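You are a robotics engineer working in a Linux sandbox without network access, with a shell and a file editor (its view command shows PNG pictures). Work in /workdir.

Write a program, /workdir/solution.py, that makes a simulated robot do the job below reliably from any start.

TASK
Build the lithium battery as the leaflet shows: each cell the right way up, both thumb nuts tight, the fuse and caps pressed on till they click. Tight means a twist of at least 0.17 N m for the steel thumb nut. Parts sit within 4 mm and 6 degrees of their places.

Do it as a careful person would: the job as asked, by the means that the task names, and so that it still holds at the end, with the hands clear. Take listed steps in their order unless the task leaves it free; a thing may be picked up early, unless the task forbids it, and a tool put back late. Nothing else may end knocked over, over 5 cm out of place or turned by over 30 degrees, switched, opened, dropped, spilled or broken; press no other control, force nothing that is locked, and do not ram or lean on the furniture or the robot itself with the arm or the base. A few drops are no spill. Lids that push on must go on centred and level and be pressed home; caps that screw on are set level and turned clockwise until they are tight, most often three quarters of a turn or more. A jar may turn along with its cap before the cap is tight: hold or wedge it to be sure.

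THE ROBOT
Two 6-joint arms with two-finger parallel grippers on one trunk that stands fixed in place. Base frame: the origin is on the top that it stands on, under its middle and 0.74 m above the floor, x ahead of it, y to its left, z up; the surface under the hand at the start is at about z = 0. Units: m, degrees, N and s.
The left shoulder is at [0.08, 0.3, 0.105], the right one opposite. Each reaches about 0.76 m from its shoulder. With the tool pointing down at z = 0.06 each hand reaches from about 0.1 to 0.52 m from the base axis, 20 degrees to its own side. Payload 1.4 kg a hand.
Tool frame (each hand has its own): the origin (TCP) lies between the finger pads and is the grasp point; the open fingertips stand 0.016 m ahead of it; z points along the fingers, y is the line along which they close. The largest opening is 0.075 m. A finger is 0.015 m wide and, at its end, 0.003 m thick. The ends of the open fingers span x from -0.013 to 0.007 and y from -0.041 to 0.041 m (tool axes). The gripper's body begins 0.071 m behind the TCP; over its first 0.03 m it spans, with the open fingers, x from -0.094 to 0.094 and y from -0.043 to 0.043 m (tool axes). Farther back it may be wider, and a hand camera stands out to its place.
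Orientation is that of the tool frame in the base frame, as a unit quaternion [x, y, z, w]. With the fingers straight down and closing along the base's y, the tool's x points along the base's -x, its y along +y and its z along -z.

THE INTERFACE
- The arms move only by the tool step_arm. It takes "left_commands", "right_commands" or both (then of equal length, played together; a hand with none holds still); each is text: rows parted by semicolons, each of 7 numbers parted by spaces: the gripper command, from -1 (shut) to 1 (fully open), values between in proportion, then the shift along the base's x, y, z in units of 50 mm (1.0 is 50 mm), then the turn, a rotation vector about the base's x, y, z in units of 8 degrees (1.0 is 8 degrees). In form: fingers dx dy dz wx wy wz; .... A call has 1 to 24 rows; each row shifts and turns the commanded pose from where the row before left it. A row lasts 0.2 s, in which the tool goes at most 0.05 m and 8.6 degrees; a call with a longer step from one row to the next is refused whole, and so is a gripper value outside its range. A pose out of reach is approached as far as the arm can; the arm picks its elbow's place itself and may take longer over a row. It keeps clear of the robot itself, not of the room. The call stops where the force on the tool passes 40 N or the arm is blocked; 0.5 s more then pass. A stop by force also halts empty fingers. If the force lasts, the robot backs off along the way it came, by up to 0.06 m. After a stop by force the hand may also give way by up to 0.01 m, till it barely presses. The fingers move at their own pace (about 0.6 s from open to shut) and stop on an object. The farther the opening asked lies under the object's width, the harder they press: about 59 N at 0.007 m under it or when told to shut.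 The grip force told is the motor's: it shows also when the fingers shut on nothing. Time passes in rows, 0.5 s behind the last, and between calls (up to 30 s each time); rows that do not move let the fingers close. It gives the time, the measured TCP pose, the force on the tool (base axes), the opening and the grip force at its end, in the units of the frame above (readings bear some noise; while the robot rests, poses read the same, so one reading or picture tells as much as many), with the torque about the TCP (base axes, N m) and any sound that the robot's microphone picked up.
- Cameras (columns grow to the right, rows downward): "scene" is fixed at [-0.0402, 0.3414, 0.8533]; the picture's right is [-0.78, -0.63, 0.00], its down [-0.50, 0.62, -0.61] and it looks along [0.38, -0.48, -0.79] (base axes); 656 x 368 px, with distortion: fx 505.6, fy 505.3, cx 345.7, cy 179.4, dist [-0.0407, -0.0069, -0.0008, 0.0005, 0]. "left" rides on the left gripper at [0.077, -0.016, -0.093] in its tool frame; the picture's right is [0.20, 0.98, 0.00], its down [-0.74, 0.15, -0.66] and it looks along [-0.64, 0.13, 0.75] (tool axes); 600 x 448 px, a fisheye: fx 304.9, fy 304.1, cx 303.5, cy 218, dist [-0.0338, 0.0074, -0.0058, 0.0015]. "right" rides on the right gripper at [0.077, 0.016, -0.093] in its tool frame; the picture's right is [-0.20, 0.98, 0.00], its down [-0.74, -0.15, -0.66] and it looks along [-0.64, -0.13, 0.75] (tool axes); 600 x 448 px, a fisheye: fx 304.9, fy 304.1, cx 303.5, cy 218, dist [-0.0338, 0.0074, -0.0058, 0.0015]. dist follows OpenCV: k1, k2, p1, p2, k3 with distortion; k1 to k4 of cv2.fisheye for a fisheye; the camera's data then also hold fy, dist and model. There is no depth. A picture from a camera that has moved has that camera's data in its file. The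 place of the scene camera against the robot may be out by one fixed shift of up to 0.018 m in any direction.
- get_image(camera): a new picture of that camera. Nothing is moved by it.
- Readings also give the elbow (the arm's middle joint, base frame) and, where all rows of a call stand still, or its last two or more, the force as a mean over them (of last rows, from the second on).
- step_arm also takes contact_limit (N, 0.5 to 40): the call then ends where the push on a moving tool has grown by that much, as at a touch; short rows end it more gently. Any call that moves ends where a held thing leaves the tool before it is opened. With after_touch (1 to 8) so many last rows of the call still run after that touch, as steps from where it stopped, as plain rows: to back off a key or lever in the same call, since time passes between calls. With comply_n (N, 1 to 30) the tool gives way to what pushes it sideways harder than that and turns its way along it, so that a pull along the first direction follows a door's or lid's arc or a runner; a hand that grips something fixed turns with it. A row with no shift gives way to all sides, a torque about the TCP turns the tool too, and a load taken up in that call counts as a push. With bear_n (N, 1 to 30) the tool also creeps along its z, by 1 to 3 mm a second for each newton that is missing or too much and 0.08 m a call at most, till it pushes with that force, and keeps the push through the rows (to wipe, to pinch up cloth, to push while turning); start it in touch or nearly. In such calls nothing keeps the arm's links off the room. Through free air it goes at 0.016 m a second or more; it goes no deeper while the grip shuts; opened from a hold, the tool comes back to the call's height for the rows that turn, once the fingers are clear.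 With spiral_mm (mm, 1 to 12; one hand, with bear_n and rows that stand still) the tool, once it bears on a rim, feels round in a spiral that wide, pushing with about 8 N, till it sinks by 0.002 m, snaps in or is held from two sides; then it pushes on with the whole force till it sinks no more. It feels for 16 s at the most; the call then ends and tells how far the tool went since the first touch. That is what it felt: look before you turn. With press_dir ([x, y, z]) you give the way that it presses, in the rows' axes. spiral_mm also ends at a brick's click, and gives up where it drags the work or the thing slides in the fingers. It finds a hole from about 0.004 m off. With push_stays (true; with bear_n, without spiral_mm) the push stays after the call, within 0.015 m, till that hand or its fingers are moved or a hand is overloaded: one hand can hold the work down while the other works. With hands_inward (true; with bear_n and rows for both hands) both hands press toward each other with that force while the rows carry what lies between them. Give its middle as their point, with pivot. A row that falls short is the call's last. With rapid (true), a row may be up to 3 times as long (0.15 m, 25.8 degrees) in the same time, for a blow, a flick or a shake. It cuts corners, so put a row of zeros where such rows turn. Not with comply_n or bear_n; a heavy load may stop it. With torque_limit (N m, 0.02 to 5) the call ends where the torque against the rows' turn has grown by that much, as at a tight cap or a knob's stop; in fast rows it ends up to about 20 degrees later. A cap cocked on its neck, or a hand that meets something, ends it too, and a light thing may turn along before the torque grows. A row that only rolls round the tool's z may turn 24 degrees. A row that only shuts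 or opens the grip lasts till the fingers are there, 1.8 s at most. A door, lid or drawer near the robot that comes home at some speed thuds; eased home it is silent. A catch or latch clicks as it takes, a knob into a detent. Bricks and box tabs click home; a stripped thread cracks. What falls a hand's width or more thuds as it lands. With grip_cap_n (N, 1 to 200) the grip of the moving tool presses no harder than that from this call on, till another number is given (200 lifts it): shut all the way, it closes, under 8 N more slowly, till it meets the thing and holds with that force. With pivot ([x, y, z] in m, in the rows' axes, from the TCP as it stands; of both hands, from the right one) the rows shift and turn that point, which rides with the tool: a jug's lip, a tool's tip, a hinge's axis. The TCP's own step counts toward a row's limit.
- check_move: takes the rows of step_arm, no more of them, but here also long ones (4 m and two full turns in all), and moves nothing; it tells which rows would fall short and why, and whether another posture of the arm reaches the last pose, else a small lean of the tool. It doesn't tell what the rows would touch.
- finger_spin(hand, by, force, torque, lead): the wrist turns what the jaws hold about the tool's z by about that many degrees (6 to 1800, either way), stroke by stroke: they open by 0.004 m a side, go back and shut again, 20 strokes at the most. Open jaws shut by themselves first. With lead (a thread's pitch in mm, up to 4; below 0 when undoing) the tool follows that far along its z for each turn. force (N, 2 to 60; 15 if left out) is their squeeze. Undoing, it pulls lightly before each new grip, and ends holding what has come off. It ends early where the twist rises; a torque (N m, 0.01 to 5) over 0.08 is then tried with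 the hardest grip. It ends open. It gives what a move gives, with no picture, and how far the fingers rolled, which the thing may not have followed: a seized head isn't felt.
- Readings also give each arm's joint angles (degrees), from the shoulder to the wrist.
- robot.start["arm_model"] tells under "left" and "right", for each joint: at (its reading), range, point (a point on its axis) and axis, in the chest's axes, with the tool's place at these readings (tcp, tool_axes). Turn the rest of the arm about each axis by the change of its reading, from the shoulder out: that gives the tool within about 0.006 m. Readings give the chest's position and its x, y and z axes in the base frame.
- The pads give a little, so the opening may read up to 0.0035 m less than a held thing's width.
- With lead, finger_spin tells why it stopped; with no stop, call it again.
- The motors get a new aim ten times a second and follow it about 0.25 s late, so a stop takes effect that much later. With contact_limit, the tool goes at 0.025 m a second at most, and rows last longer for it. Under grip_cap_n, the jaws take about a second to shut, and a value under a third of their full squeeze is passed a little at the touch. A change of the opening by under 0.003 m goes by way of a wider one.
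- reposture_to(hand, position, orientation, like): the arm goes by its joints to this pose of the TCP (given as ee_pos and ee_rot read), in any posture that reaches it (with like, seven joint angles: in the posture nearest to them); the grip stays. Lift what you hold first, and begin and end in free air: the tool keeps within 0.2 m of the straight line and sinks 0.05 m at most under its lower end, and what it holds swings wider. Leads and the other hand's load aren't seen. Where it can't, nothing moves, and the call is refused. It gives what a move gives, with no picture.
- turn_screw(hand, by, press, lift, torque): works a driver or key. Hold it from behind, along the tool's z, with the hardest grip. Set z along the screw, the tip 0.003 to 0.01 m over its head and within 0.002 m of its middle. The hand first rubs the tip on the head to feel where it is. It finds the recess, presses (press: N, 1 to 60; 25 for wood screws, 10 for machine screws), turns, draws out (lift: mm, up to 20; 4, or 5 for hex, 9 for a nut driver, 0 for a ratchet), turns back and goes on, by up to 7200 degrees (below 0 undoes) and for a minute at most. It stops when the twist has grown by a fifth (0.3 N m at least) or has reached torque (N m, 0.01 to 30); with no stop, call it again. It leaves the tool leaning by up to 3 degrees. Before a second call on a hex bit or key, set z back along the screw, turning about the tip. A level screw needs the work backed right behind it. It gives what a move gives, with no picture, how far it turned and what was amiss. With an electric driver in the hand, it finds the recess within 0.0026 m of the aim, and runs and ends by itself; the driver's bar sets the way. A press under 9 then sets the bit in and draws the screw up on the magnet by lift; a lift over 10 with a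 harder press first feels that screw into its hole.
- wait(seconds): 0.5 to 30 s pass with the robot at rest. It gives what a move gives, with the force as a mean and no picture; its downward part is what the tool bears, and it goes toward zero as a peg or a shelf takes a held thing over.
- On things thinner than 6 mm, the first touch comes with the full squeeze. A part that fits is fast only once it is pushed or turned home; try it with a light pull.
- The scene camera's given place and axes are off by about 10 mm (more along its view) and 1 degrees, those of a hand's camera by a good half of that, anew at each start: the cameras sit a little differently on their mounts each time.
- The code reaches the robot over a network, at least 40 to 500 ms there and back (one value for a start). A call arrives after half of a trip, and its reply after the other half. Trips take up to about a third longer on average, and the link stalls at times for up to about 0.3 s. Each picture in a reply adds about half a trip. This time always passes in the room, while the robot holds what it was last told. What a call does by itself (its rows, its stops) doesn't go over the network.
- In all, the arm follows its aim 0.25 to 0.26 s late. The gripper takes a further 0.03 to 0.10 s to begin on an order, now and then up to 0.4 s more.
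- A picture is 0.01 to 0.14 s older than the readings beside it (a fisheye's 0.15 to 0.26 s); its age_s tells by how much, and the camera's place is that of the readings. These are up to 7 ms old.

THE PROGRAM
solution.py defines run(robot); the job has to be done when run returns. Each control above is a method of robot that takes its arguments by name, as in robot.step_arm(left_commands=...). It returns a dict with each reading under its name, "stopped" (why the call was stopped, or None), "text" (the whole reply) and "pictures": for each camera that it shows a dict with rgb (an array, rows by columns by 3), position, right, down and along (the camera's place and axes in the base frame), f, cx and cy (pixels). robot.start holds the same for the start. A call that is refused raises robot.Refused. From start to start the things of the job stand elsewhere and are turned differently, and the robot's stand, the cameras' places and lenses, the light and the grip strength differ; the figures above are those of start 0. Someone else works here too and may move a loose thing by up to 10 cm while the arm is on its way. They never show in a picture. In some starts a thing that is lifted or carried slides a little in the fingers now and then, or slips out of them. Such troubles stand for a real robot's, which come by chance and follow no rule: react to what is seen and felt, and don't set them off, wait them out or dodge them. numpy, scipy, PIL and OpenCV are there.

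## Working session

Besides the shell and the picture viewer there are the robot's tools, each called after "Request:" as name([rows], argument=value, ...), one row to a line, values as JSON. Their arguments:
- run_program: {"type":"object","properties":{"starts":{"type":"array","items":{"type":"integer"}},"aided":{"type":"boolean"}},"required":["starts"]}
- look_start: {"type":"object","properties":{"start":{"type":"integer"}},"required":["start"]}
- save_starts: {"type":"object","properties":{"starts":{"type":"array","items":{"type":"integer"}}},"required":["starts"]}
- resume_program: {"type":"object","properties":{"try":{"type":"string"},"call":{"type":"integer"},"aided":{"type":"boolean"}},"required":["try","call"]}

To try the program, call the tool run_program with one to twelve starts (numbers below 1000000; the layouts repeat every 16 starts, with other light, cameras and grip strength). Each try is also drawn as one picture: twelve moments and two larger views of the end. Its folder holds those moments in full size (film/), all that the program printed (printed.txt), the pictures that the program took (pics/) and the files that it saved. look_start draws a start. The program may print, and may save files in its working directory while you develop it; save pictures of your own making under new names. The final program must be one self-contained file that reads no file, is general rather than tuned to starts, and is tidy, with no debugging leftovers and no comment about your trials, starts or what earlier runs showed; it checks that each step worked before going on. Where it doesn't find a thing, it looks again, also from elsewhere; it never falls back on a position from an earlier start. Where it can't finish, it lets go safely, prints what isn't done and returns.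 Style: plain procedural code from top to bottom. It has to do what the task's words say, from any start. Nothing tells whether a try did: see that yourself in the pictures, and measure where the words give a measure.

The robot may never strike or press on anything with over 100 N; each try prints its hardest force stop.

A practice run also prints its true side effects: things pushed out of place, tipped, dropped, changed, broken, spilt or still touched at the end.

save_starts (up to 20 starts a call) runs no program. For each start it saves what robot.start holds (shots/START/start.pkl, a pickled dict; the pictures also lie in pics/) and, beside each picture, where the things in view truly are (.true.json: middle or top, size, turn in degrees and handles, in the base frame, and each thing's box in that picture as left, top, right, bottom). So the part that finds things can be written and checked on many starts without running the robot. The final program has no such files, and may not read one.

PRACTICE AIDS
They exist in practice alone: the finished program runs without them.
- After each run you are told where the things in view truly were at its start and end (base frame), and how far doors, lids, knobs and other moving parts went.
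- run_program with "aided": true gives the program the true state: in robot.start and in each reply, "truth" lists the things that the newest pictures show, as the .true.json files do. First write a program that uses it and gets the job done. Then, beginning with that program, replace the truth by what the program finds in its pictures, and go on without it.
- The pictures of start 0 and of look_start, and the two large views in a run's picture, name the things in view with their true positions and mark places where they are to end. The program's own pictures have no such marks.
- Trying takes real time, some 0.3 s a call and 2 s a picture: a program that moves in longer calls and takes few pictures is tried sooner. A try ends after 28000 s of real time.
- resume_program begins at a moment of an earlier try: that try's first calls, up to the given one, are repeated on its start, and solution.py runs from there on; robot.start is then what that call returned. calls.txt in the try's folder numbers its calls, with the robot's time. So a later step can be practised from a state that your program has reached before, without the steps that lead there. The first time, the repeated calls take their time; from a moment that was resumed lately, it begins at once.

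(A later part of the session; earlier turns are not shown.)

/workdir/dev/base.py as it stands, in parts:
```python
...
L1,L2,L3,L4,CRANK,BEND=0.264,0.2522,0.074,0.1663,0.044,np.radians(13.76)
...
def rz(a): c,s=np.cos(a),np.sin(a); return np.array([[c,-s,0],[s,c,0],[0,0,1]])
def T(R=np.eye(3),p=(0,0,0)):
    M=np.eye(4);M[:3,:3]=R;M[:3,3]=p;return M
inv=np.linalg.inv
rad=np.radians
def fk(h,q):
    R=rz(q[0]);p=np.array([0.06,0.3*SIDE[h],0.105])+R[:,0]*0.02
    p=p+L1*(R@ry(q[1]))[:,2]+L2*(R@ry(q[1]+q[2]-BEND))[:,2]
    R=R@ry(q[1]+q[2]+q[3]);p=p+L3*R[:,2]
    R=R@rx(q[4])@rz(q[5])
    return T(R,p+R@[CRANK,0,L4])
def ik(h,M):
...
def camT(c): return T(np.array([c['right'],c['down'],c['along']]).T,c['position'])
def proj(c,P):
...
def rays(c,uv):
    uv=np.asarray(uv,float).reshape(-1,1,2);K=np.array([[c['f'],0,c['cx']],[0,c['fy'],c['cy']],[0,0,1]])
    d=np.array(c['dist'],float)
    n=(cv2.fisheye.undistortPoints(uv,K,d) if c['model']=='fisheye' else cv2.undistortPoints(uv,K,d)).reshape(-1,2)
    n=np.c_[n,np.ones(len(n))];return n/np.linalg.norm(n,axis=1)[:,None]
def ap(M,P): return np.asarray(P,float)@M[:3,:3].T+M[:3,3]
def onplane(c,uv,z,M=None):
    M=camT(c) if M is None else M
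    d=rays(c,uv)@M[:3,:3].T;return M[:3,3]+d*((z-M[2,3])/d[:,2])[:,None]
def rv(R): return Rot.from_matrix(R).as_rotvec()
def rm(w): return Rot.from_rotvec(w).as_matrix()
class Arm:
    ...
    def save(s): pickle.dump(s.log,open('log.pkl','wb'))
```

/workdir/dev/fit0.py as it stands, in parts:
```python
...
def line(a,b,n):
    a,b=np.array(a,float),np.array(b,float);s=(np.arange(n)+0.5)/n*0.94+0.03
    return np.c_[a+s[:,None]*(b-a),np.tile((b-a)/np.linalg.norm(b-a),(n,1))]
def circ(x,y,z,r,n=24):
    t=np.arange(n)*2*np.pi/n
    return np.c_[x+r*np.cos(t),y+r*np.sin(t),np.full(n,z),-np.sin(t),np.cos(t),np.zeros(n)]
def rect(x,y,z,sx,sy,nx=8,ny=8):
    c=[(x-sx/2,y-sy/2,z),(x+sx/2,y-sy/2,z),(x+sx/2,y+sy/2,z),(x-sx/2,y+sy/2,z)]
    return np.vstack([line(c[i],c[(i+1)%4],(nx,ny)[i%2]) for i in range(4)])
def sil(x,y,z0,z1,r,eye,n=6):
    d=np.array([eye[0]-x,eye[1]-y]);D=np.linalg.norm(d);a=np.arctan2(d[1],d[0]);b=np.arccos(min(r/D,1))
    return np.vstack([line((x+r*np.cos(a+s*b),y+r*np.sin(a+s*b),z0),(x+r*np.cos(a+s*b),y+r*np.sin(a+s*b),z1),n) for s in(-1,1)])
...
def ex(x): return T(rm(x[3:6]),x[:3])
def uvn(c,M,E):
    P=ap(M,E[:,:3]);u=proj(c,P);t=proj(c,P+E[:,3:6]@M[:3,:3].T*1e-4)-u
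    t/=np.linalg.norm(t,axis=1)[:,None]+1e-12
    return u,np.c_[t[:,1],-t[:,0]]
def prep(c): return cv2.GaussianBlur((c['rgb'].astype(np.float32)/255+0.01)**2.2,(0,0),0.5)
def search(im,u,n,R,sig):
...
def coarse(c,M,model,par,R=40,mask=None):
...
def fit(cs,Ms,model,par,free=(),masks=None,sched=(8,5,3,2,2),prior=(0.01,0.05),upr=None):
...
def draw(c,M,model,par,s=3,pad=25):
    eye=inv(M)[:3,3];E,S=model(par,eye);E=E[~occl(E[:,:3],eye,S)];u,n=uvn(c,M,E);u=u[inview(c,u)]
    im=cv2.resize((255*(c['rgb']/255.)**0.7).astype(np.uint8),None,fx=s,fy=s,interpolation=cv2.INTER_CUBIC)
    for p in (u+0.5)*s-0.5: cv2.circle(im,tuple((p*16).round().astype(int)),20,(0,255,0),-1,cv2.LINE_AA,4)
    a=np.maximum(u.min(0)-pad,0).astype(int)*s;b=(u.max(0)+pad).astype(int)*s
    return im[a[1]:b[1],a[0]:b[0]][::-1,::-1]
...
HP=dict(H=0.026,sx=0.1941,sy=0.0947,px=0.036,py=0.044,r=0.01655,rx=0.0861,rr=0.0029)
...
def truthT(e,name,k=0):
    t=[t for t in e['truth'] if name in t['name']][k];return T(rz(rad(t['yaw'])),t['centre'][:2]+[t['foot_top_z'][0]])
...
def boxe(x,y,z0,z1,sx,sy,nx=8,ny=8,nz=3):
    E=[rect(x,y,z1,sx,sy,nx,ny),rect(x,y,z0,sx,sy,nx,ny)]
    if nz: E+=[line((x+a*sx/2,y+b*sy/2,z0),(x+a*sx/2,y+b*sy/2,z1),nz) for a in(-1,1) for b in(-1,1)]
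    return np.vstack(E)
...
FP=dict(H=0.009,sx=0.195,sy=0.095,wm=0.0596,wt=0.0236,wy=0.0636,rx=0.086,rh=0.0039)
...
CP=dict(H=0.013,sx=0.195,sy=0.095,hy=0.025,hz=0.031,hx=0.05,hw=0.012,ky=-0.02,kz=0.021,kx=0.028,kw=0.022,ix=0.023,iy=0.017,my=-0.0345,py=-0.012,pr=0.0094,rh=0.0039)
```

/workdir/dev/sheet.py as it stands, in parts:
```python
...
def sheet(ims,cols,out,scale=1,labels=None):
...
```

View /workdir/v/a.png

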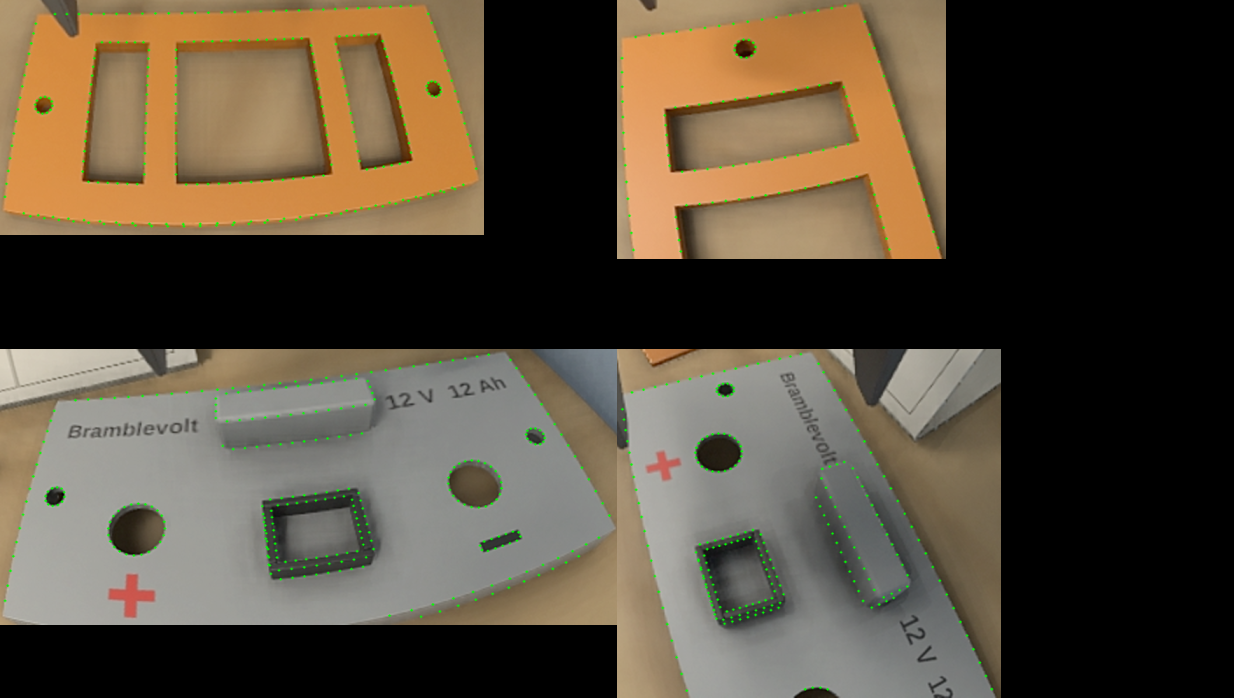

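```bash
cd /workdir; cat >> dev/fit0.py <<'EOF'
FP.update(H=0.0085,sx=0.1953,sy=0.0955,wm=0.06,wt=0.024,wy=0.064,rh=0.004)
CP.update(H=0.015,sx=0.1955,sy=0.0955,hy=0.024,hz=0.031,hx=0.052,hw=0.012,ky=-0.02,kz=0.023,kx=0.028,kw=0.023,ix=0.023,iy=0.018,my=-0.035,py=-0.012,pr=0.0095,rh=0.004)
MOUNT={'right':T(rm(rad([-29.51,-36.21,96.79])),[0.0775,0.0161,-0.0935])}
_m=np.diag([1,-1,1,1.]);MOUNT['left']=_m@MOUNT['right']@np.diag([-1,1,1,1.])
def qpic(h,c): return ik(h,camT(c)@inv(MOUNT[h]))
def lever(h,q):
    "gravity levers of joints 1,2,3,4 (rough)"
    a1=q[1];a2=q[1]+q[2]-BEND;a3=a2+BEND+q[3]
    w=np.sin(a3)*(0.074+0.07*np.cos(q[4]))*1.0
    t2=w+L2*np.sin(a2)*1.9;t1=t2+L1*np.sin(a1)*3.0
    return np.array([0,t1,t2,w,-0.07*np.cos(a3)*np.sin(q[4]),0])*9.8
EOF
cat > /tmp/t.py <<'EOF'
import sys; sys.path.insert(0,'/workdir/dev')
from fit0 import *; from sheet import sheet
L=pickle.load(open('/workdir/runs/006_start4/log.pkl','rb'))
obs=[]
for I,n,mod,p in (((14,15,16,17),'frame',frame,FP),((6,7,8,9,10,11,13),'cover',cover,CP),((19,22,23,25,28,30,31,32,47,49,51),'holder',holder,HP)):
    for i in I:
        e=L[i];c=e['pic'];W=truthT(e,n);C=camT(c);C[:3,:3]=rm(rad([-0.7,0,2.8]))@C[:3,:3];C[:3,3]+=[-0.003,-0.004,-0.007]
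        M=coarse(c,inv(C)@W,mod,p,25);(M,),_,r=fit([c],[M],mod,p,prior=(0.01,0.02),sched=(5,3,2,2));obs.append((i,n,W,M,qpic('right',c)))
pickle.dump(obs,open('/tmp/obs.pkl','wb'))
EOF
python3 /tmp/t.py; cat > /tmp/t2.py <<'EOF'
import sys; sys.path.insert(0,'/workdir/dev')
from fit0 import *
obs=pickle.load(open('/tmp/obs.pkl','rb'));N=['frame','cover','holder']
def cam(x,q): return fk('right',q+x[:6]+lever('right',q)*np.r_[0,x[12:16],0])@MOUNT['right']@ex(x[6:12])
def res(x):
    r=[]
    for i,n,W,M,q in obs:
        y=x[16+3*N.index(n):][:3];D=inv(W@T(rz(y[2]),[y[0],y[1],0]))@cam(x,q)@M
        r.append(np.r_[D[:3,3]*1000,np.degrees(rv(D[:3,:3]))])
    return np.array(r)
for g in (1e-6,0.005):
  sg=np.r_[[0.05]*6,[0.005]*3,[0.01]*3,[g]*4,[0.0005,0.0005,0.006]*3]
  s=least_squares(lambda x:np.r_[(res(x)/[.5,.5,.5,.15,.15,.15]).ravel(),x/sg],np.zeros(25),x_scale=sg,loss='soft_l1')
  x=s.x;print(np.degrees(x[:6]),x[6:9]*1000,np.degrees(x[9:12]),x[12:16],x[16:]);print(res(x).std(0))
print(np.c_[[o[0] for o in obs],res(x)].round(2));np.save('/tmp/cal4r.npy',x)
EOF
python3 /tmp/t2.py
```

```text
[ 0.331   0.0371  0.4473 -0.3919  0.2496 -2.6648] [-0.7074 -4.2935  2.5095] [ 0.2798 -0.0732 -0.1477] [-0.  0.  0.  0.] [-0.0015 -0.0015  0.0114  0.0002  0.0001  0.007   0.0001 -0.0002  0.0033]
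[0.7418 0.7358 0.8837 0.1925 0.3288 0.1685]
[ 0.331   0.0575 -0.7111 -0.1606  0.1932 -2.6128] [-0.8151 -5.1267  3.4562] [ 0.2526 -0.1292 -0.1944] [-0.0001  0.0032  0.0042 -0.0014] [-0.0009 -0.0015  0.0104  0.      0.0002  0.006   0.0002 -0.0002  0.0023]
[0.6574 0.7232 0.8572 0.1915 0.3112 0.1694]
[[14.   -0.16 -0.96 -0.48 -0.21  0.41  0.31]
 [15.   -0.1  -0.01 -0.76 -0.3   0.49 -0.04]
 [16.   -0.35 -0.58 -0.31 -0.01  0.18  0.02]
 [17.    0.1   0.53  0.25 -0.01 -0.04 -0.06]
 [ 6.    1.45  0.1  -1.02 -0.03 -0.51 -0.08]
 [ 7.   -0.75 -0.31 -1.09  0.05 -0.55  0.12]
 [ 8.    0.17  0.77 -0.68  0.53 -0.38  0.23]
 [ 9.    0.63  0.19 -1.37 -0.11 -0.67 -0.1 ]
 [10.   -0.84  0.38 -0.35  0.35 -0.28  0.04]
 [11.   -1.7  -0.4  -0.69  0.11 -0.15  0.04]
 [13.    0.44 -0.24 -1.73 -0.02  0.34 -0.15]
 [19.   -0.16 -0.02  0.   -0.09  0.34  0.45]
 [22.    0.22  0.35  0.35 -0.28  0.16 -0.07]
 [23.    0.46  1.85  0.62 -0.18 -0.06 -0.17]
 [25.   -0.89 -0.47  1.57 -0.05  0.08  0.2 ]
 [28.    0.6  -0.31  0.4  -0.25 -0.38  0.08]
 [30.    0.19  1.35  0.31 -0.13 -0.01 -0.19]
 [31.   -0.26 -0.34  0.96 -0.15  0.06 -0.08]
 [32.   -0.42 -0.03  1.22 -0.11  0.02  0.11]
 [47.    0.85 -0.99  0.32 -0.17 -0.11 -0.1 ]
 [49.   -0.2  -1.16  1.   -0.23  0.12  0.3 ]
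 [51.   -0.02  0.88  0.57 -0.08  0.16 -0.11]]
```

```bash
cd /workdir; cat > /tmp/t.py <<'EOF'
import sys; sys.path.insert(0,'/workdir/dev')
from fit0 import *; from sheet import sheet
L=pickle.load(open('/workdir/runs/006_start4/log.pkl','rb'))
def c(i,g=0.5):
    im=(255*(L[i]['pic']['rgb']/255.)**g).astype(np.uint8)[140:]
    im=cv2.resize(im,None,fx=2,fy=2,interpolation=cv2.INTER_CUBIC)
    for x in range(0,600,50):
        cv2.putText(im,str(x),(x*2,12),0,0.4,(255,0,0))
        for y in range(150,448,50): cv2.circle(im,(x*2,(y-140)*2),2,(0,255,255),-1)
    for y in range(150,448,50): cv2.putText(im,str(y),(0,(y-140)*2),0,0.4,(255,0,0))
    return im
print([L[i]['r']['right_gripper_width'] for i in range(6)])
sheet([c(27),c(3)],1,'v/a.png')
EOF
python3 /tmp/t.py
```

```text
[0.0749, 0.0561, 0.0379, 0.0192, 0.0079, 0.0]
```

View /workdir/v/a.png

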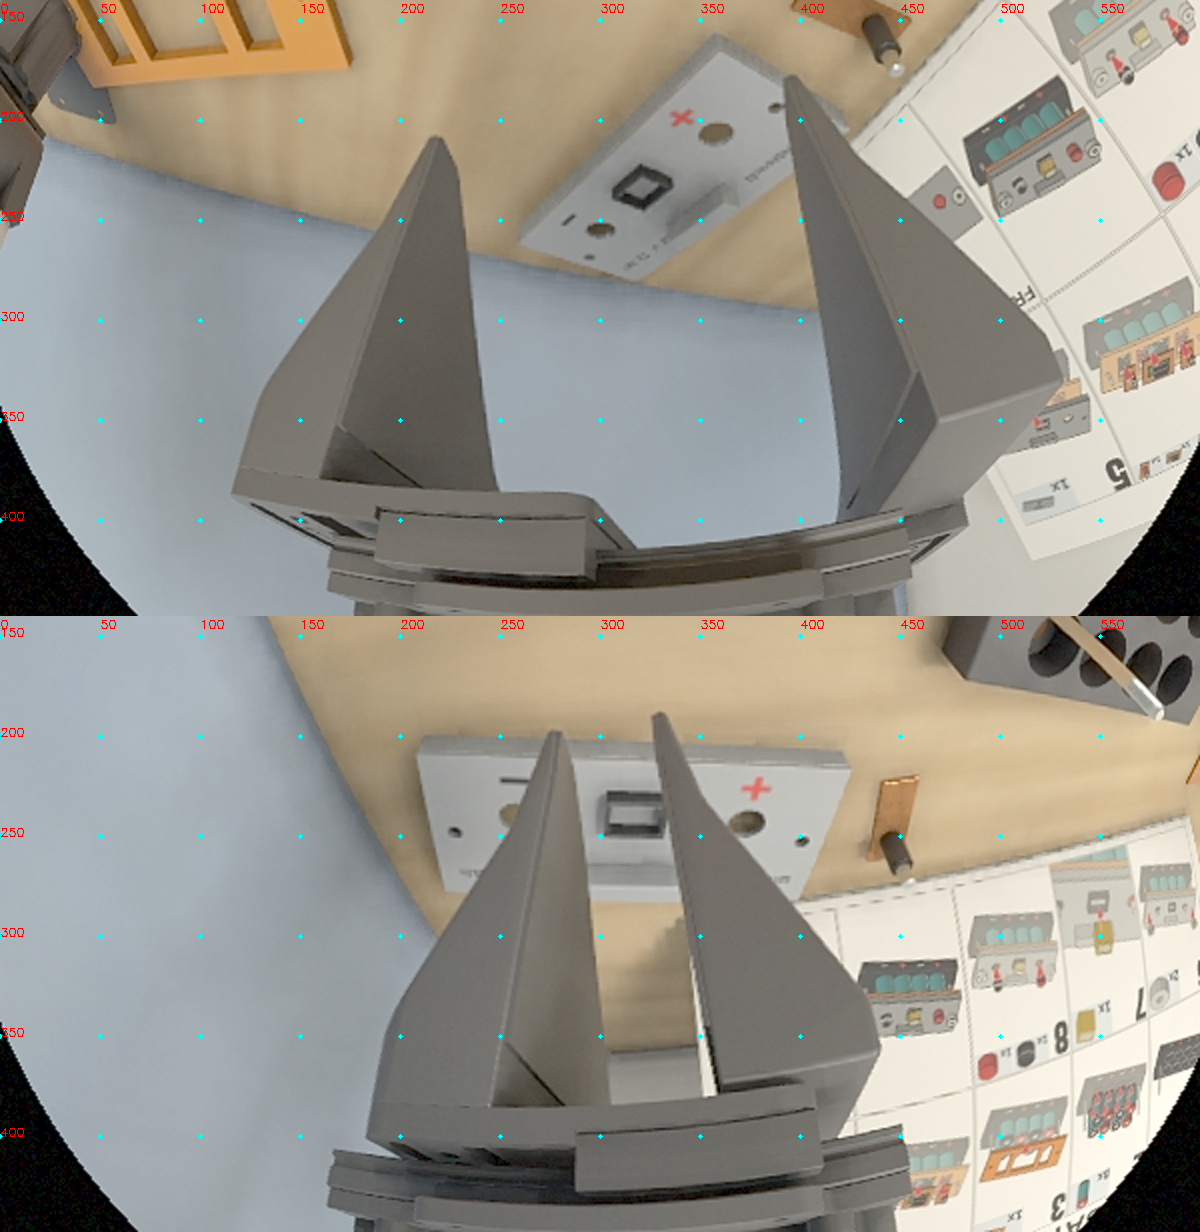

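```bash
cd /workdir; cat > /tmp/t.py <<'EOF'
import sys; sys.path.insert(0,'/workdir/dev')
from fit0 import *; from sheet import sheet
L=pickle.load(open('/workdir/runs/006_start4/log.pkl','rb'))
c=L[0]['pic'];x=np.load('/tmp/cal4r.npy');X=MOUNT['right']@ex(x[6:12]);print(X[:3,3])
def tri(s,a,b):
    def f(p): return np.r_[proj(c,ap(inv(X),[p[0],s*(0.03745+p[1]),p[2]]))-a,proj(c,ap(inv(X),[p[0],s*(0.0096+p[1]),p[2]]))-b]
    r=least_squares(f,[0,0,0]);return (r.x*1000).round(1),r.fun.round(1)
for n,s,a,b in [('A',-1,(218,208),(278,197)),('B',-1,(229,227),(286,215)),('D',-1,(131,335),(194,345)),('A',1,(395,178),(329,189)),('C',1,(432,221),(353,234)),('D',1,(523,307),(430,328)),('F',1,(470,350),(360,378)),('G',1,(532,330),(440,355)),('H',-1,(116,386),(183,401)),('I',-1,(170,353),(251,354))]: print(n,s,tri(s,a,b))
for uv,y in (((248,385),-0.03745),((238,300),-0.03745),((305,384),-0.0096),((420,385),0.03745),((408,300),0.03745),((160,378),-0.03745)):
    d=rays(c,[uv])[0]@X[:3,:3].T;print(uv,((X[:3,3]+d*(y-X[1,3])/d[1])*1000).round(1))
EOF
python3 /tmp/t.py
```

```text
[ 0.0792  0.0156 -0.0875]
A -1 (array([ 6.3,  1.1, 14.8]), array([-0. , -0.3,  0. ,  0.3]))
B -1 (array([-5.5,  0.4, 15.7]), array([-0.2, -1.6,  0.2,  1.5]))
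D -1 (array([  2.8,  25.7, -48.7]), array([-0.3,  3.6,  0.1, -3.2]))
A 1 (array([ 6.7,  1.4, 14.6]), array([ 0.1,  0.5, -0.1, -0.5]))
C 1 (array([  7.6,   7.9, -14.6]), array([ 0. ,  0.2, -0. , -0.2]))
D 1 (array([ 10.1,  23.6, -55.2]), array([-0.6, -1.7,  0.3,  1.6]))
F 1 (array([  8.7,   4.9, -63.6]), array([ 0.8,  3. , -0.4, -3. ]))
G 1 (array([  7.4,  25.2, -61.9]), array([-0.4, -1.1,  0.2,  1. ]))
H -1 (array([  4.4,  24.6, -69.1]), array([-0.4,  1.5,  0.2, -1.3]))
I -1 (array([  3.9,   5.4, -53.5]), array([ 0. , -0.3,  0. ,  0.3]))
(248, 385) [-51.3 -37.4 -45.1]
(238, 300) [-28.3 -37.5 -11. ]
(305, 384) [-46.   -9.6 -46.9]
(420, 385) [-43.3  37.4 -54.8]
(408, 300) [-31.1  37.4 -19.9]
(160, 378) [ 12.7 -37.4 -65.7]
```

```bash
cd /workdir; cat >> dev/fit0.py <<'EOF'
def fingers(p,eye,w):
    E=[]
    for s in(-1,1):
        v=lambda x,t,z:(x,s*(w/2+t),z)
        inner=s*eye[1]<w/2-0.003
        E+=[line(v(p['xa'],p['ta'],p['za']-0.002),v(p['xc'],p['tc'],-0.014),10),line(v(p['xc'],p['tc2'],-0.016),v(p['xd'],p['td'],-0.05),10)]
        E.append(line(v(p['xt'],0.0005,p['za']),v(p['xt'],0.0022,p['za']),3))
        if inner and w>0.012: E+=[line(v(p['xb'],0,0.013),v(p['xe'],0,-0.012),10),line(v(p['xe'],0,-0.012),v(p['xf'],0,-0.04),10),line(v(0.004,0,p['zb']),v(-0.004,0,p['zb']),3)]
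        else: E+=[line(v(p['xi'],p['ti'],0.013),v(p['xj'],p['tj'],-0.03),10)]*(1 if w>0.005 and s*eye[1]>w/2-0.003 else 0)
    return np.vstack(E),[]
GP=dict(xa=0.0065,ta=0.003,za=0.0155,xt=0.006,xc=0.0076,tc=0.0079,tc2=0.0085,xd=0.008,td=0.024,xb=-0.007,xe=-0.028,xf=-0.045,zb=0.016,xi=0.0065,ti=0,xj=0.007,tj=0)
EOF
cat > /tmp/t.py <<'EOF'
import sys; sys.path.insert(0,'/workdir/dev')
from fit0 import *; from sheet import sheet
L=pickle.load(open('/workdir/runs/006_start4/log.pkl','rb'))
x=np.load('/tmp/cal4r.npy');X=MOUNT['right']@ex(x[6:12])
groups=[[(L[i]['pic'],L[i]['r']['right_gripper_width']) for i in (0,1,2,3,4,5,26,27,47)],[(L[i]['pic'],L[i]['r']['left_gripper_width']) for i in (33,34,35,38,39)]]
Ms=[inv(X),inv(MOUNT['left'])];hs=['right','left']
for s in range(16):
    d=pickle.load(open(f'/workdir/shots/{s}/start.pkl','rb'))
    if s!=4: groups.append([(d['pictures']['right'],d['right_gripper_width'])]);Ms.append(inv(MOUNT['right']));hs.append('right')
for k in range(1,len(groups)):
    c,w=groups[k][0];m=lambda p,e:fingers(p,e,w)
    Ms[k]=fit([c],[coarse(c,Ms[k],m,GP,25)],m,GP,prior=(0.005,0.01),sched=(10,6,4))[0][0]
par=dict(GP);free=list(GP)
for R in (5,4,3,2):
    obs=[]
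    for g,M in zip(groups,Ms):
        eye=inv(M)[:3,3];o=[]
        for c,w in g:
            E,_=fingers(par,eye,w);u,n=uvn(c,M,E);d,gg=search(prep(c),u,n,R,R*.7);o.append((u+d[:,None]*n,n,np.minimum(gg/0.05,1),eye))
        obs.append(o)
    def f(x):
        p={k:par[k]+x[i]*1e-3 for i,k in enumerate(free)};r=[np.array([(p[k]-GP[k])*1000*0.2 for k in free])]
        for k,(g,M,o) in enumerate(zip(groups,Ms,obs)):
            M=M@ex(x[len(free)+6*k:][:6]*1e-3)
            for (c,w),(v,n,wt,eye) in zip(g,o): r.append(((proj(c,ap(M,fingers(p,eye,w)[0][:,:3]))-v)*n).sum(1)*wt)
            D=inv(M@MOUNT[hs[k]]);D=inv(MOUNT[hs[k]])@inv(M);r.append(np.r_[D[:3,3]/0.004,rv(D[:3,:3])/0.006]*0.5)
        return np.concatenate(r)
    s=least_squares(f,np.zeros(len(free)+6*len(Ms)),loss='soft_l1',f_scale=0.4,max_nfev=6)
    par={k:par[k]+s.x[i]*1e-3 for i,k in enumerate(free)};Ms=[M@ex(s.x[len(free)+6*k:][:6]*1e-3) for k,M in enumerate(Ms)]
    print(np.median(abs(s.fun)),{k:round(float(v)*1000,2) for k,v in par.items()})
for h,M in zip(hs,Ms):
    D=inv(MOUNT[h])@inv(M);print(h,(D[:3,3]*1000).round(1),np.degrees(rv(D[:3,:3])).round(2))
print(x[6:9]*1000,np.degrees(x[9:12]))
sheet([draw(c,Ms[k],lambda p,e:fingers(p,e,w),par,3,8) for k,(c,w) in ((0,groups[0][7]),(0,groups[0][3]),(1,groups[1][1]),(5,groups[5][0]))],2,'v/a.png',0.6)
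EOF
time python3 /tmp/t.py
```

```text
0.25654003680242615 {'xa': 6.96, 'ta': 2.55, 'za': 15.61, 'xt': 6.0, 'xc': 7.75, 'tc': 7.39, 'tc2': 8.52, 'xd': 8.51, 'td': 22.65, 'xb': -8.04, 'xe': -25.89, 'xf': -44.29, 'zb': 15.71, 'xi': 6.09, 'ti': -0.36, 'xj': 2.05, 'tj': 0.16}
0.2432637747798338 {'xa': 6.68, 'ta': 2.75, 'za': 14.25, 'xt': 6.2, 'xc': 7.78, 'tc': 6.92, 'tc2': 7.79, 'xd': 9.1, 'td': 21.26, 'xb': -7.85, 'xe': -25.82, 'xf': -43.84, 'zb': 15.01, 'xi': 7.83, 'ti': -0.43, 'xj': -9.02, 'tj': -0.16}
0.240545381159682 {'xa': 6.29, 'ta': 2.87, 'za': 12.47, 'xt': 6.27, 'xc': 7.37, 'tc': 6.59, 'tc2': 7.15, 'xd': 8.66, 'td': 20.46, 'xb': -7.27, 'xe': -25.64, 'xf': -43.81, 'zb': 13.81, 'xi': 7.27, 'ti': -0.47, 'xj': -9.71, 'tj': -0.12}
0.22897268322951367 {'xa': 6.28, 'ta': 2.96, 'za': 11.25, 'xt': 6.54, 'xc': 7.14, 'tc': 6.46, 'tc2': 6.81, 'xd': 8.34, 'td': 19.95, 'xb': -6.54, 'xe': -25.36, 'xf': -43.8, 'zb': 12.95, 'xi': 7.83, 'ti': -0.47, 'xj': -10.76, 'tj': -0.14}
right [-1.  -2.3  2.7] [ 0.41 -0.    0.4 ]
left [-0.4 -1.  -3.2] [-0.27 -0.37  0.25]
right [-0.7  4.1  0.8] [-0.9  -0.25 -0.09]
right [-4.6  6.1 -2. ] [-0.88  0.26 -0.06]
right [1.4 3.5 7. ] [-0.88 -0.22  0.14]
right [-3.5 -7.  -8.4] [-0.22  0.    0.48]
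right [-3.3 -1.6 -5.6] [-0.44  0.2  -0.08]
right [-4.4  6.5 -2. ] [-0.76  0.1   0.07]
right [-1.3  6.4  0. ] [-0.13  0.5   0.38]
right [2.1 0.2 5.5] [-1.16 -0.06  0.53]
right [ 8.  -0.3 -0.1] [-0.21  0.27 -0.15]
right [-1.3  1.8  3.6] [-0.23  0.14  0.29]
right [ 0.3  3.  -4. ] [-0.76  0.04 -0.17]
right [ 0.2  6.6 11.5] [-0.95  0.26  0.04]
right [ 6.6  3.3 -4.1] [-0.26  0.18 -0.  ]
right [-1.1  7.1 -3.9] [-0.63  0.37  0.11]
right [ 3.2 -4.1 -3.9] [-0.65  0.02  0.53]
[-0.8151 -5.1267  3.4562] [ 0.2526 -0.1292 -0.1944]
real	0m24.917s
user	0m27.447s
sys	0m0.188s
```

View /workdir/v/a.png

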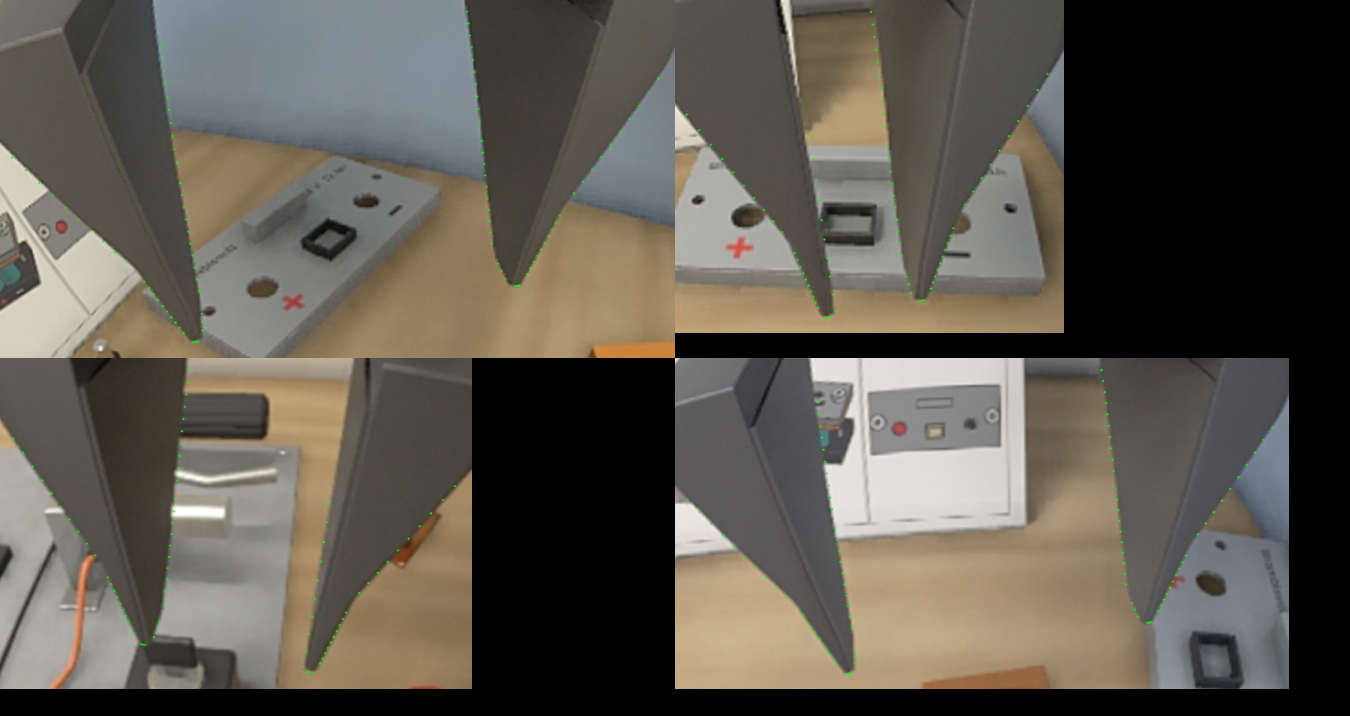

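```bash
cd /workdir; python3 - <<'EOF'
s=open('dev/fit0.py').read()
i=s.index('def fingers')
s=s[:i]+'''def fingers(p,eye,w):
    E=[]
    for s in(-1,1):
        v=lambda x,t,z:(x,s*(w/2+t),z)
        inner=s*eye[1]<w/2-0.003
        E+=[line(v(p['xa'],p['ta'],0.014),v(p['xc'],p['tc'],p['zc']),10),line(v(p['xc'],p['tc'],p['zc']),v(p['xd'],p['td'],-0.048),10)]
        E.append(line(v(p['xt'],0.0006,0.016),v(p['xt'],0.0019,0.016),4))
        if inner and w>0.012: E+=[line(v(p['xb'],0,0.013),v(p['xe'],0,-0.012),10),line(v(p['xe'],0,-0.012),v(p['xf'],0,-0.04),10),line(v(0.004,0,p['zb']),v(-0.004,0,p['zb']),5)]
        else: E+=[line(v(p['xi'],p['ti'],0.013),v(p['xj'],p['tj'],-0.03),10)]*(1 if w>0.005 and s*eye[1]>w/2-0.003 else 0)
    return np.vstack(E),[]
GP=dict(xa=0.0065,ta=0.0026,xt=0.006,xc=0.0076,tc=0.0075,zc=-0.012,xd=0.008,td=0.022,xb=-0.007,xe=-0.026,xf=-0.044,zb=0.016,xi=0.0065,ti=0,xj=0.007,tj=0)
'''
open('dev/fit0.py','w').write(s)
s=open('/tmp/t.py').read()
s=s.replace("fingers(par,eye,w);u,n","fingers(par,eye,w);u,n").replace("(L[i]['pic'],L[i]['r']['right_gripper_width'])","(L[i]['pic'],W(L[i]['r']['right_gripper_width']))").replace("(L[i]['pic'],L[i]['r']['left_gripper_width'])","(L[i]['pic'],W(L[i]['r']['left_gripper_width']))").replace("d['right_gripper_width']","0.075").replace("groups=[[","W=lambda w:0.075 if w>0.074 else w\ngroups=[[",1).replace("for R in (5,4,3,2):","for R in (5,4,3,2,2,2):")
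s=s.replace("for h,M in zip(hs,Ms):\n    D=inv(MOUNT[h])@inv(M);print(h,(D[:3,3]*1000).round(1),np.degrees(rv(D[:3,:3])).round(2))","DD=np.array([np.r_[D[:3,3]*1000,np.degrees(rv(D[:3,:3]))] for D in [inv(MOUNT[h])@inv(M) for h,M in zip(hs,Ms)]]);print(DD[:2],DD.mean(0),DD.std(0))")
open('/tmp/t.py','w').write(s)
EOF
python3 /tmp/t.py
```

```text
0.2443352361014749 {'xa': 7.21, 'ta': 2.58, 'xt': 5.99, 'xc': 7.88, 'tc': 7.14, 'zc': -12.91, 'xd': 8.84, 'td': 21.39, 'xb': -7.61, 'xe': -25.76, 'xf': -44.09, 'zb': 15.54, 'xi': 5.97, 'ti': -0.37, 'xj': 4.2, 'tj': 0.37}
0.23300645315789045 {'xa': 7.22, 'ta': 2.66, 'xt': 6.11, 'xc': 8.14, 'tc': 6.92, 'zc': -12.97, 'xd': 9.44, 'td': 20.62, 'xb': -7.81, 'xe': -26.01, 'xf': -44.2, 'zb': 15.76, 'xi': 7.62, 'ti': -0.37, 'xj': -7.68, 'tj': -0.23}
0.23245196199683468 {'xa': 7.38, 'ta': 2.67, 'xt': 6.32, 'xc': 8.24, 'tc': 6.84, 'zc': -13.1, 'xd': 9.47, 'td': 20.31, 'xb': -7.82, 'xe': -26.14, 'xf': -44.59, 'zb': 15.81, 'xi': 6.71, 'ti': -0.52, 'xj': -10.22, 'tj': -0.12}
0.2310040074078084 {'xa': 7.71, 'ta': 2.71, 'xt': 6.77, 'xc': 8.41, 'tc': 6.82, 'zc': -12.99, 'xd': 9.46, 'td': 20.24, 'xb': -7.73, 'xe': -26.22, 'xf': -45.0, 'zb': 15.99, 'xi': 7.29, 'ti': -0.42, 'xj': -9.91, 'tj': -0.19}
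0.2303485362345902 {'xa': 7.87, 'ta': 2.75, 'xt': 7.08, 'xc': 8.58, 'tc': 6.79, 'zc': -12.85, 'xd': 9.54, 'td': 20.29, 'xb': -7.81, 'xe': -26.26, 'xf': -45.13, 'zb': 16.2, 'xi': 7.11, 'ti': -0.43, 'xj': -9.96, 'tj': -0.2}
0.22569447560034894 {'xa': 7.87, 'ta': 2.78, 'xt': 7.22, 'xc': 8.6, 'tc': 6.78, 'zc': -12.71, 'xd': 9.56, 'td': 20.35, 'xb': -7.98, 'xe': -26.34, 'xf': -45.28, 'zb': 16.36, 'xi': 7.43, 'ti': -0.45, 'xj': -9.9, 'tj': -0.22}
[[-0.9909 -4.2354  3.6435  1.0817 -0.1384  0.3724]
 [-0.1191 -3.1075 -1.4427  0.3301 -0.3352  0.3025]] [-0.1431 -0.3019  1.227   0.0246  0.0297  0.1008] [3.4112 4.0057 4.8016 0.4145 0.215  0.2417]
[-0.8151 -5.1267  3.4562] [ 0.2526 -0.1292 -0.1944]
```

```bash
cd /workdir; cat >> dev/fit0.py <<'EOF'
GP.update({'xa': 7.6e-3, 'ta': 2.75e-3, 'xt': 6.9e-3, 'xc': 8.5e-3, 'tc': 6.8e-3, 'zc': -12.8e-3, 'xd': 9.5e-3, 'td': 20.3e-3, 'xb': -7.9e-3, 'xe': -26.3e-3, 'xf': -45.2e-3, 'zb': 16.1e-3, 'xi': 7.3e-3, 'ti': -0.45e-3, 'xj': -9.9e-3, 'tj': -0.2e-3})
def elev(c,M,xr,zr,res=0.0001):
    "picture on the upright plane through the part's axis that faces the camera"
    eye=inv(M)[:3,3];d=np.array([-eye[1],eye[0],0]);d/=np.linalg.norm(d)
    X,Z=np.meshgrid(np.arange(xr[0],xr[1],res),np.arange(zr[1],zr[0],-res))
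    u=proj(c,ap(M,X[...,None]*d+Z[...,None]*np.array([0,0,1.]))).astype(np.float32)
    return cv2.remap(c['rgb'],u[...,0],u[...,1],cv2.INTER_CUBIC)
def cyle(x,y,z0,z1,r,eye,n=24,bottom=True):
    return np.vstack([circ(x,y,z1,r,n),sil(x,y,z0,z1,r,eye,6)]+[circ(x,y,z0,r,n)]*bottom)
def cell(p,eye): return np.vstack([cyle(0,0,p['z0'],p['z1'],p['r'],eye),circ(0,0,p['zt'],p['rt']),circ(0,0,p['za'],p['r']),circ(0,0,p['zb'],p['r'])]),[('c',0,0,p['z0'],p['z1'],p['r'])]
LP=dict(r=0.016,z0=0.001,z1=0.069,zt=0.07,rt=0.008,za=0.007,zb=0.063)
def nut(p,eye): return np.vstack([cyle(0,0,p['z0'],p['z1'],p['r'],eye),circ(0,0,p['z1'],p['rt'],12)]),[('c',0,0,p['z0'],p['z1'],p['r'])]
NP=dict(r=0.0115,z0=0.004,z1=0.017,rt=0.0035)
def cap(p,eye): return np.vstack([cyle(0,0,0,p['z1'],p['r'],eye)]),[('c',0,0,0,p['z1'],p['r'])]
KP=dict(r=0.01,z1=0.018)
def fuse(p,eye): return np.vstack([boxe(0,0,0,p['z1'],p['sx'],p['sy'],6,6,6),rect(0,0,p['z1'],p['lx'],p['ly'],5,5)]),[('b',0,0,0,p['z1'],p['sx'],p['sy'])]
UP=dict(sx=0.022,sy=0.017,z1=0.026,lx=0.019,ly=0.013)
def term(p,eye): return np.vstack([boxe(0,0,0,p['t'],p['sx'],p['sy'],6,14,0),cyle(0,p['y'],p['t'],p['z1'],p['r'],eye,16),sil(0,p['y'],p['z1'],p['z2']-0.002,p['r2'],eye,4)]),[('b',0,0,0,p['t'],p['sx'],p['sy']),('c',0,p['y'],p['t'],p['z1'],p['r']),('c',0,p['y'],p['z1'],p['z2'],p['r2'])]
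TP=dict(sx=0.022,sy=0.062,t=0.002,y=-0.012,r=0.007,z1=0.026,r2=0.004,z2=0.038)
def wide(p,eye): return np.vstack([boxe(0,0,0,p['t'],p['sx'],p['sy'],14,14,0),rect(p['x'],p['y'],p['tg'],p['gx'],p['gy'],10,8),boxe(p['x'],p['y'],p['tg'],p['z1'],p['bx'],p['by'],8,4,3)]),[('b',0,0,0,p['t'],p['sx'],p['sy']),('b',p['x'],p['y'],p['tg'],p['z1'],p['bx'],p['by'])]
WP=dict(sx=0.058,sy=0.062,t=0.002,tg=0.004,gx=0.04,gy=0.026,bx=0.028,by=0.014,z1=0.017,x=0,y=0)
EOF
cat > /tmp/t.py <<'EOF'
import sys; sys.path.insert(0,'/workdir/dev')
from fit0 import *; from sheet import sheet
L=pickle.load(open('/workdir/runs/006_start4/log.pkl','rb'));x=np.load('/tmp/cal4r.npy')
def cam(i):
    c=L[i]['pic']
    if L[i]['cam']=='right':
        q=qpic('right',c);return fk('right',q+x[:6]+lever('right',q)*np.r_[0,x[12:16],0])@MOUNT['right']@ex(x[6:12])
    q=qpic('left',c);return fk('left',q+y[:6])@MOUNT['left']@ex(y[6:12])
obs=[]
for i in (42,43,44,36,37):
    e=L[i];c=e['pic'];W=truthT(e,'holder');C=camT(c);C[:3,:3]=rm(rad([3.5,-3,-2.8]))@C[:3,:3];M=coarse(c,inv(C)@W,holder,HP);obs.append((W,fit([c],[M],holder,HP)[0][0],qpic('left',c)))
def f(y):
    r=[y/np.r_[[0.05]*6,[0.005]*3,[0.01]*3]]
    for W,M,q in obs: D=inv(W)@fk('left',q+y[:6])@MOUNT['left']@ex(y[6:12])@M;r.append(np.r_[D[:3,3]/0.001,rv(D[:3,:3])/0.005])
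    return np.concatenate(r)
s=least_squares(f,np.zeros(12),loss='soft_l1');y=s.x;print(np.degrees(y[:6]),y[6:],s.fun[12:].round(1))
out=[]
def P(x,y,a=0): return T(rz(rad(a)),[x,y,0])
print(onplane(L[17]['pic'],[(600-156,448-306)],0.026,cam(17)),onplane(L[17]['pic'],[(600-240,448-390),(600-297,448-285)],0.018,cam(17)))
fu=onplane(L[17]['pic'],[(600-146,448-298)],0.026,cam(17))[0];rc,bc=onplane(L[17]['pic'],[(600-230,448-388),(600-298,448-283)],0.018,cam(17))
for I,W,mod,p,free in (((17,18,19,20,21,22),P(0.19,-0.048),nut,NP,list(NP)),((17,18,19,20,21),P(*rc[:2]),cap,KP,list(KP)),((17,18,19,20),P(*bc[:2]),cap,KP,list(KP)),((17,18,19,20),P(*fu[:2],-103),fuse,UP,list(UP)),
   ((6,10,11,12,13),P(0.489,-0.166,91),term,TP,['t','y','r','z1','r2','sx']),((38,39,40,41),P(0.482,0.141,-2),wide,WP,list(WP)[1:]),((36,37,43,44),P(0.244,0.105),cell,LP,list(LP)[1:])):
    cs=[];Ms=[]
    for i in I:
        c=L[i]['pic'];M=inv(cam(i))@W
        try:
            M2=coarse(c,M,mod,p,12);a,b=M[:3,3],M2[:3,3];M=T(np.eye(3),b/np.linalg.norm(b)*np.linalg.norm(a)-a)@M
        except Exception as e: print('skip',i); continue
        cs.append(c);Ms.append(M)
    Ms,p,r=fit(cs,Ms,mod,p,free,sched=(5,4,3,2,2),prior=(0.001,0.02))
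    print(mod.__name__,round(r,2),{k:round(float(v)*1000,2) for k,v in p.items()})
    for k in (1,2):
        im=draw(cs[k],Ms[k],mod,p,6,6);out.append(cv2.resize(np.ascontiguousarray(im),None,fx=320/max(im.shape),fy=320/max(im.shape),interpolation=cv2.INTER_AREA))
sheet(out,5,'v/a.png')
EOF
python3 /tmp/t.py
```

```text
[-0.7979  1.0622 -0.5362 -0.3232 -3.6898  2.876 ] [-0.0033 -0.0008 -0.0055  0.0076  0.0016  0.006 ] [ 0.9  0.4 -0.1 -0.  -1.3 -0.   0.  -0.7 -0.1 -0.8 -0.8 -0.7 -2.   1.2  1.5  0.2 -0.3  1.3 -1.5 -0.3 -0.9 -1.   0.5 -0.4  1.3 -0.7  0.2 -0.  -0.5 -0.1]
[[ 0.2488 -0.0681  0.026 ]] [[ 0.2122 -0.1022  0.018 ]
 [ 0.2578 -0.1313  0.018 ]]
skip 22
nut 0.21 {'r': 11.84, 'z0': 4.71, 'z1': 15.98, 'rt': 4.1}
cap 0.22 {'r': 10.14, 'z1': 16.76}
cap 0.14 {'r': 10.37, 'z1': 15.55}
fuse 0.2 {'sx': 21.13, 'sy': 16.32, 'z1': 25.44, 'lx': 21.16, 'ly': 14.05}
term 0.13 {'sx': 21.54, 'sy': 62.0, 't': -0.0, 'y': -12.1, 'r': 6.89, 'z1': 21.93, 'r2': 3.94, 'z2': 38.0}
wide 0.14 {'sx': 58.0, 'sy': 62.93, 't': 0.0, 'tg': 1.51, 'gx': 41.09, 'gy': 26.78, 'bx': 27.6, 'by': 15.6, 'z1': 14.52, 'x': -0.21, 'y': 0.01}
skip 43
skip 44
cell 0.24 {'r': 16.0, 'z0': -1.0, 'z1': 66.34, 'zt': 67.24, 'rt': 7.09, 'za': 8.58, 'zb': 57.86}/workdir/dev/fit0.py:68: RuntimeWarning: invalid value encountered in divide
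  acc=cv2.GaussianBlur(acc,(0,0),1)/len(u);j=np.unravel_index(acc.argmax(),acc.shape)
Traceback (most recent call last):
  File "/tmp/t.py", line 33, in <module>
    im=draw(cs[k],Ms[k],mod,p,6,6);out.append(cv2.resize(np.ascontiguousarray(im),None,fx=320/max(im.shape),fy=320/max(im.shape),interpolation=cv2.INTER_AREA))
            ~~^^^
IndexError: list index out of range
```

View /workdir/v/a.png

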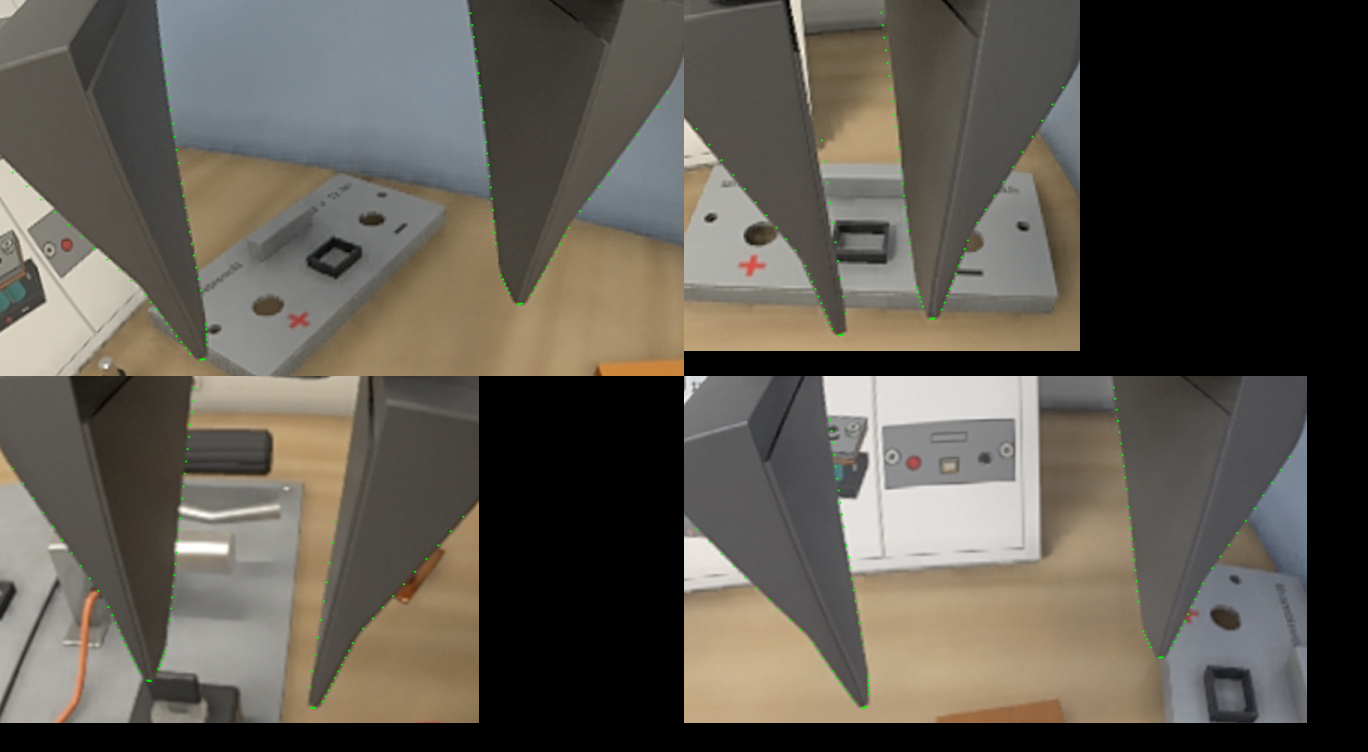

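```bash
cd /workdir; sed -i 's/for k in (1,2):/for k in (-1,-2):/' /tmp/t.py; python3 /tmp/t.py 2>&1 | tail -1
```

```text
cell 0.24 {'r': 16.0, 'z0': -1.0, 'z1': 66.34, 'zt': 67.24, 'rt': 7.09, 'za': 8.58, 'zb': 57.86}
```

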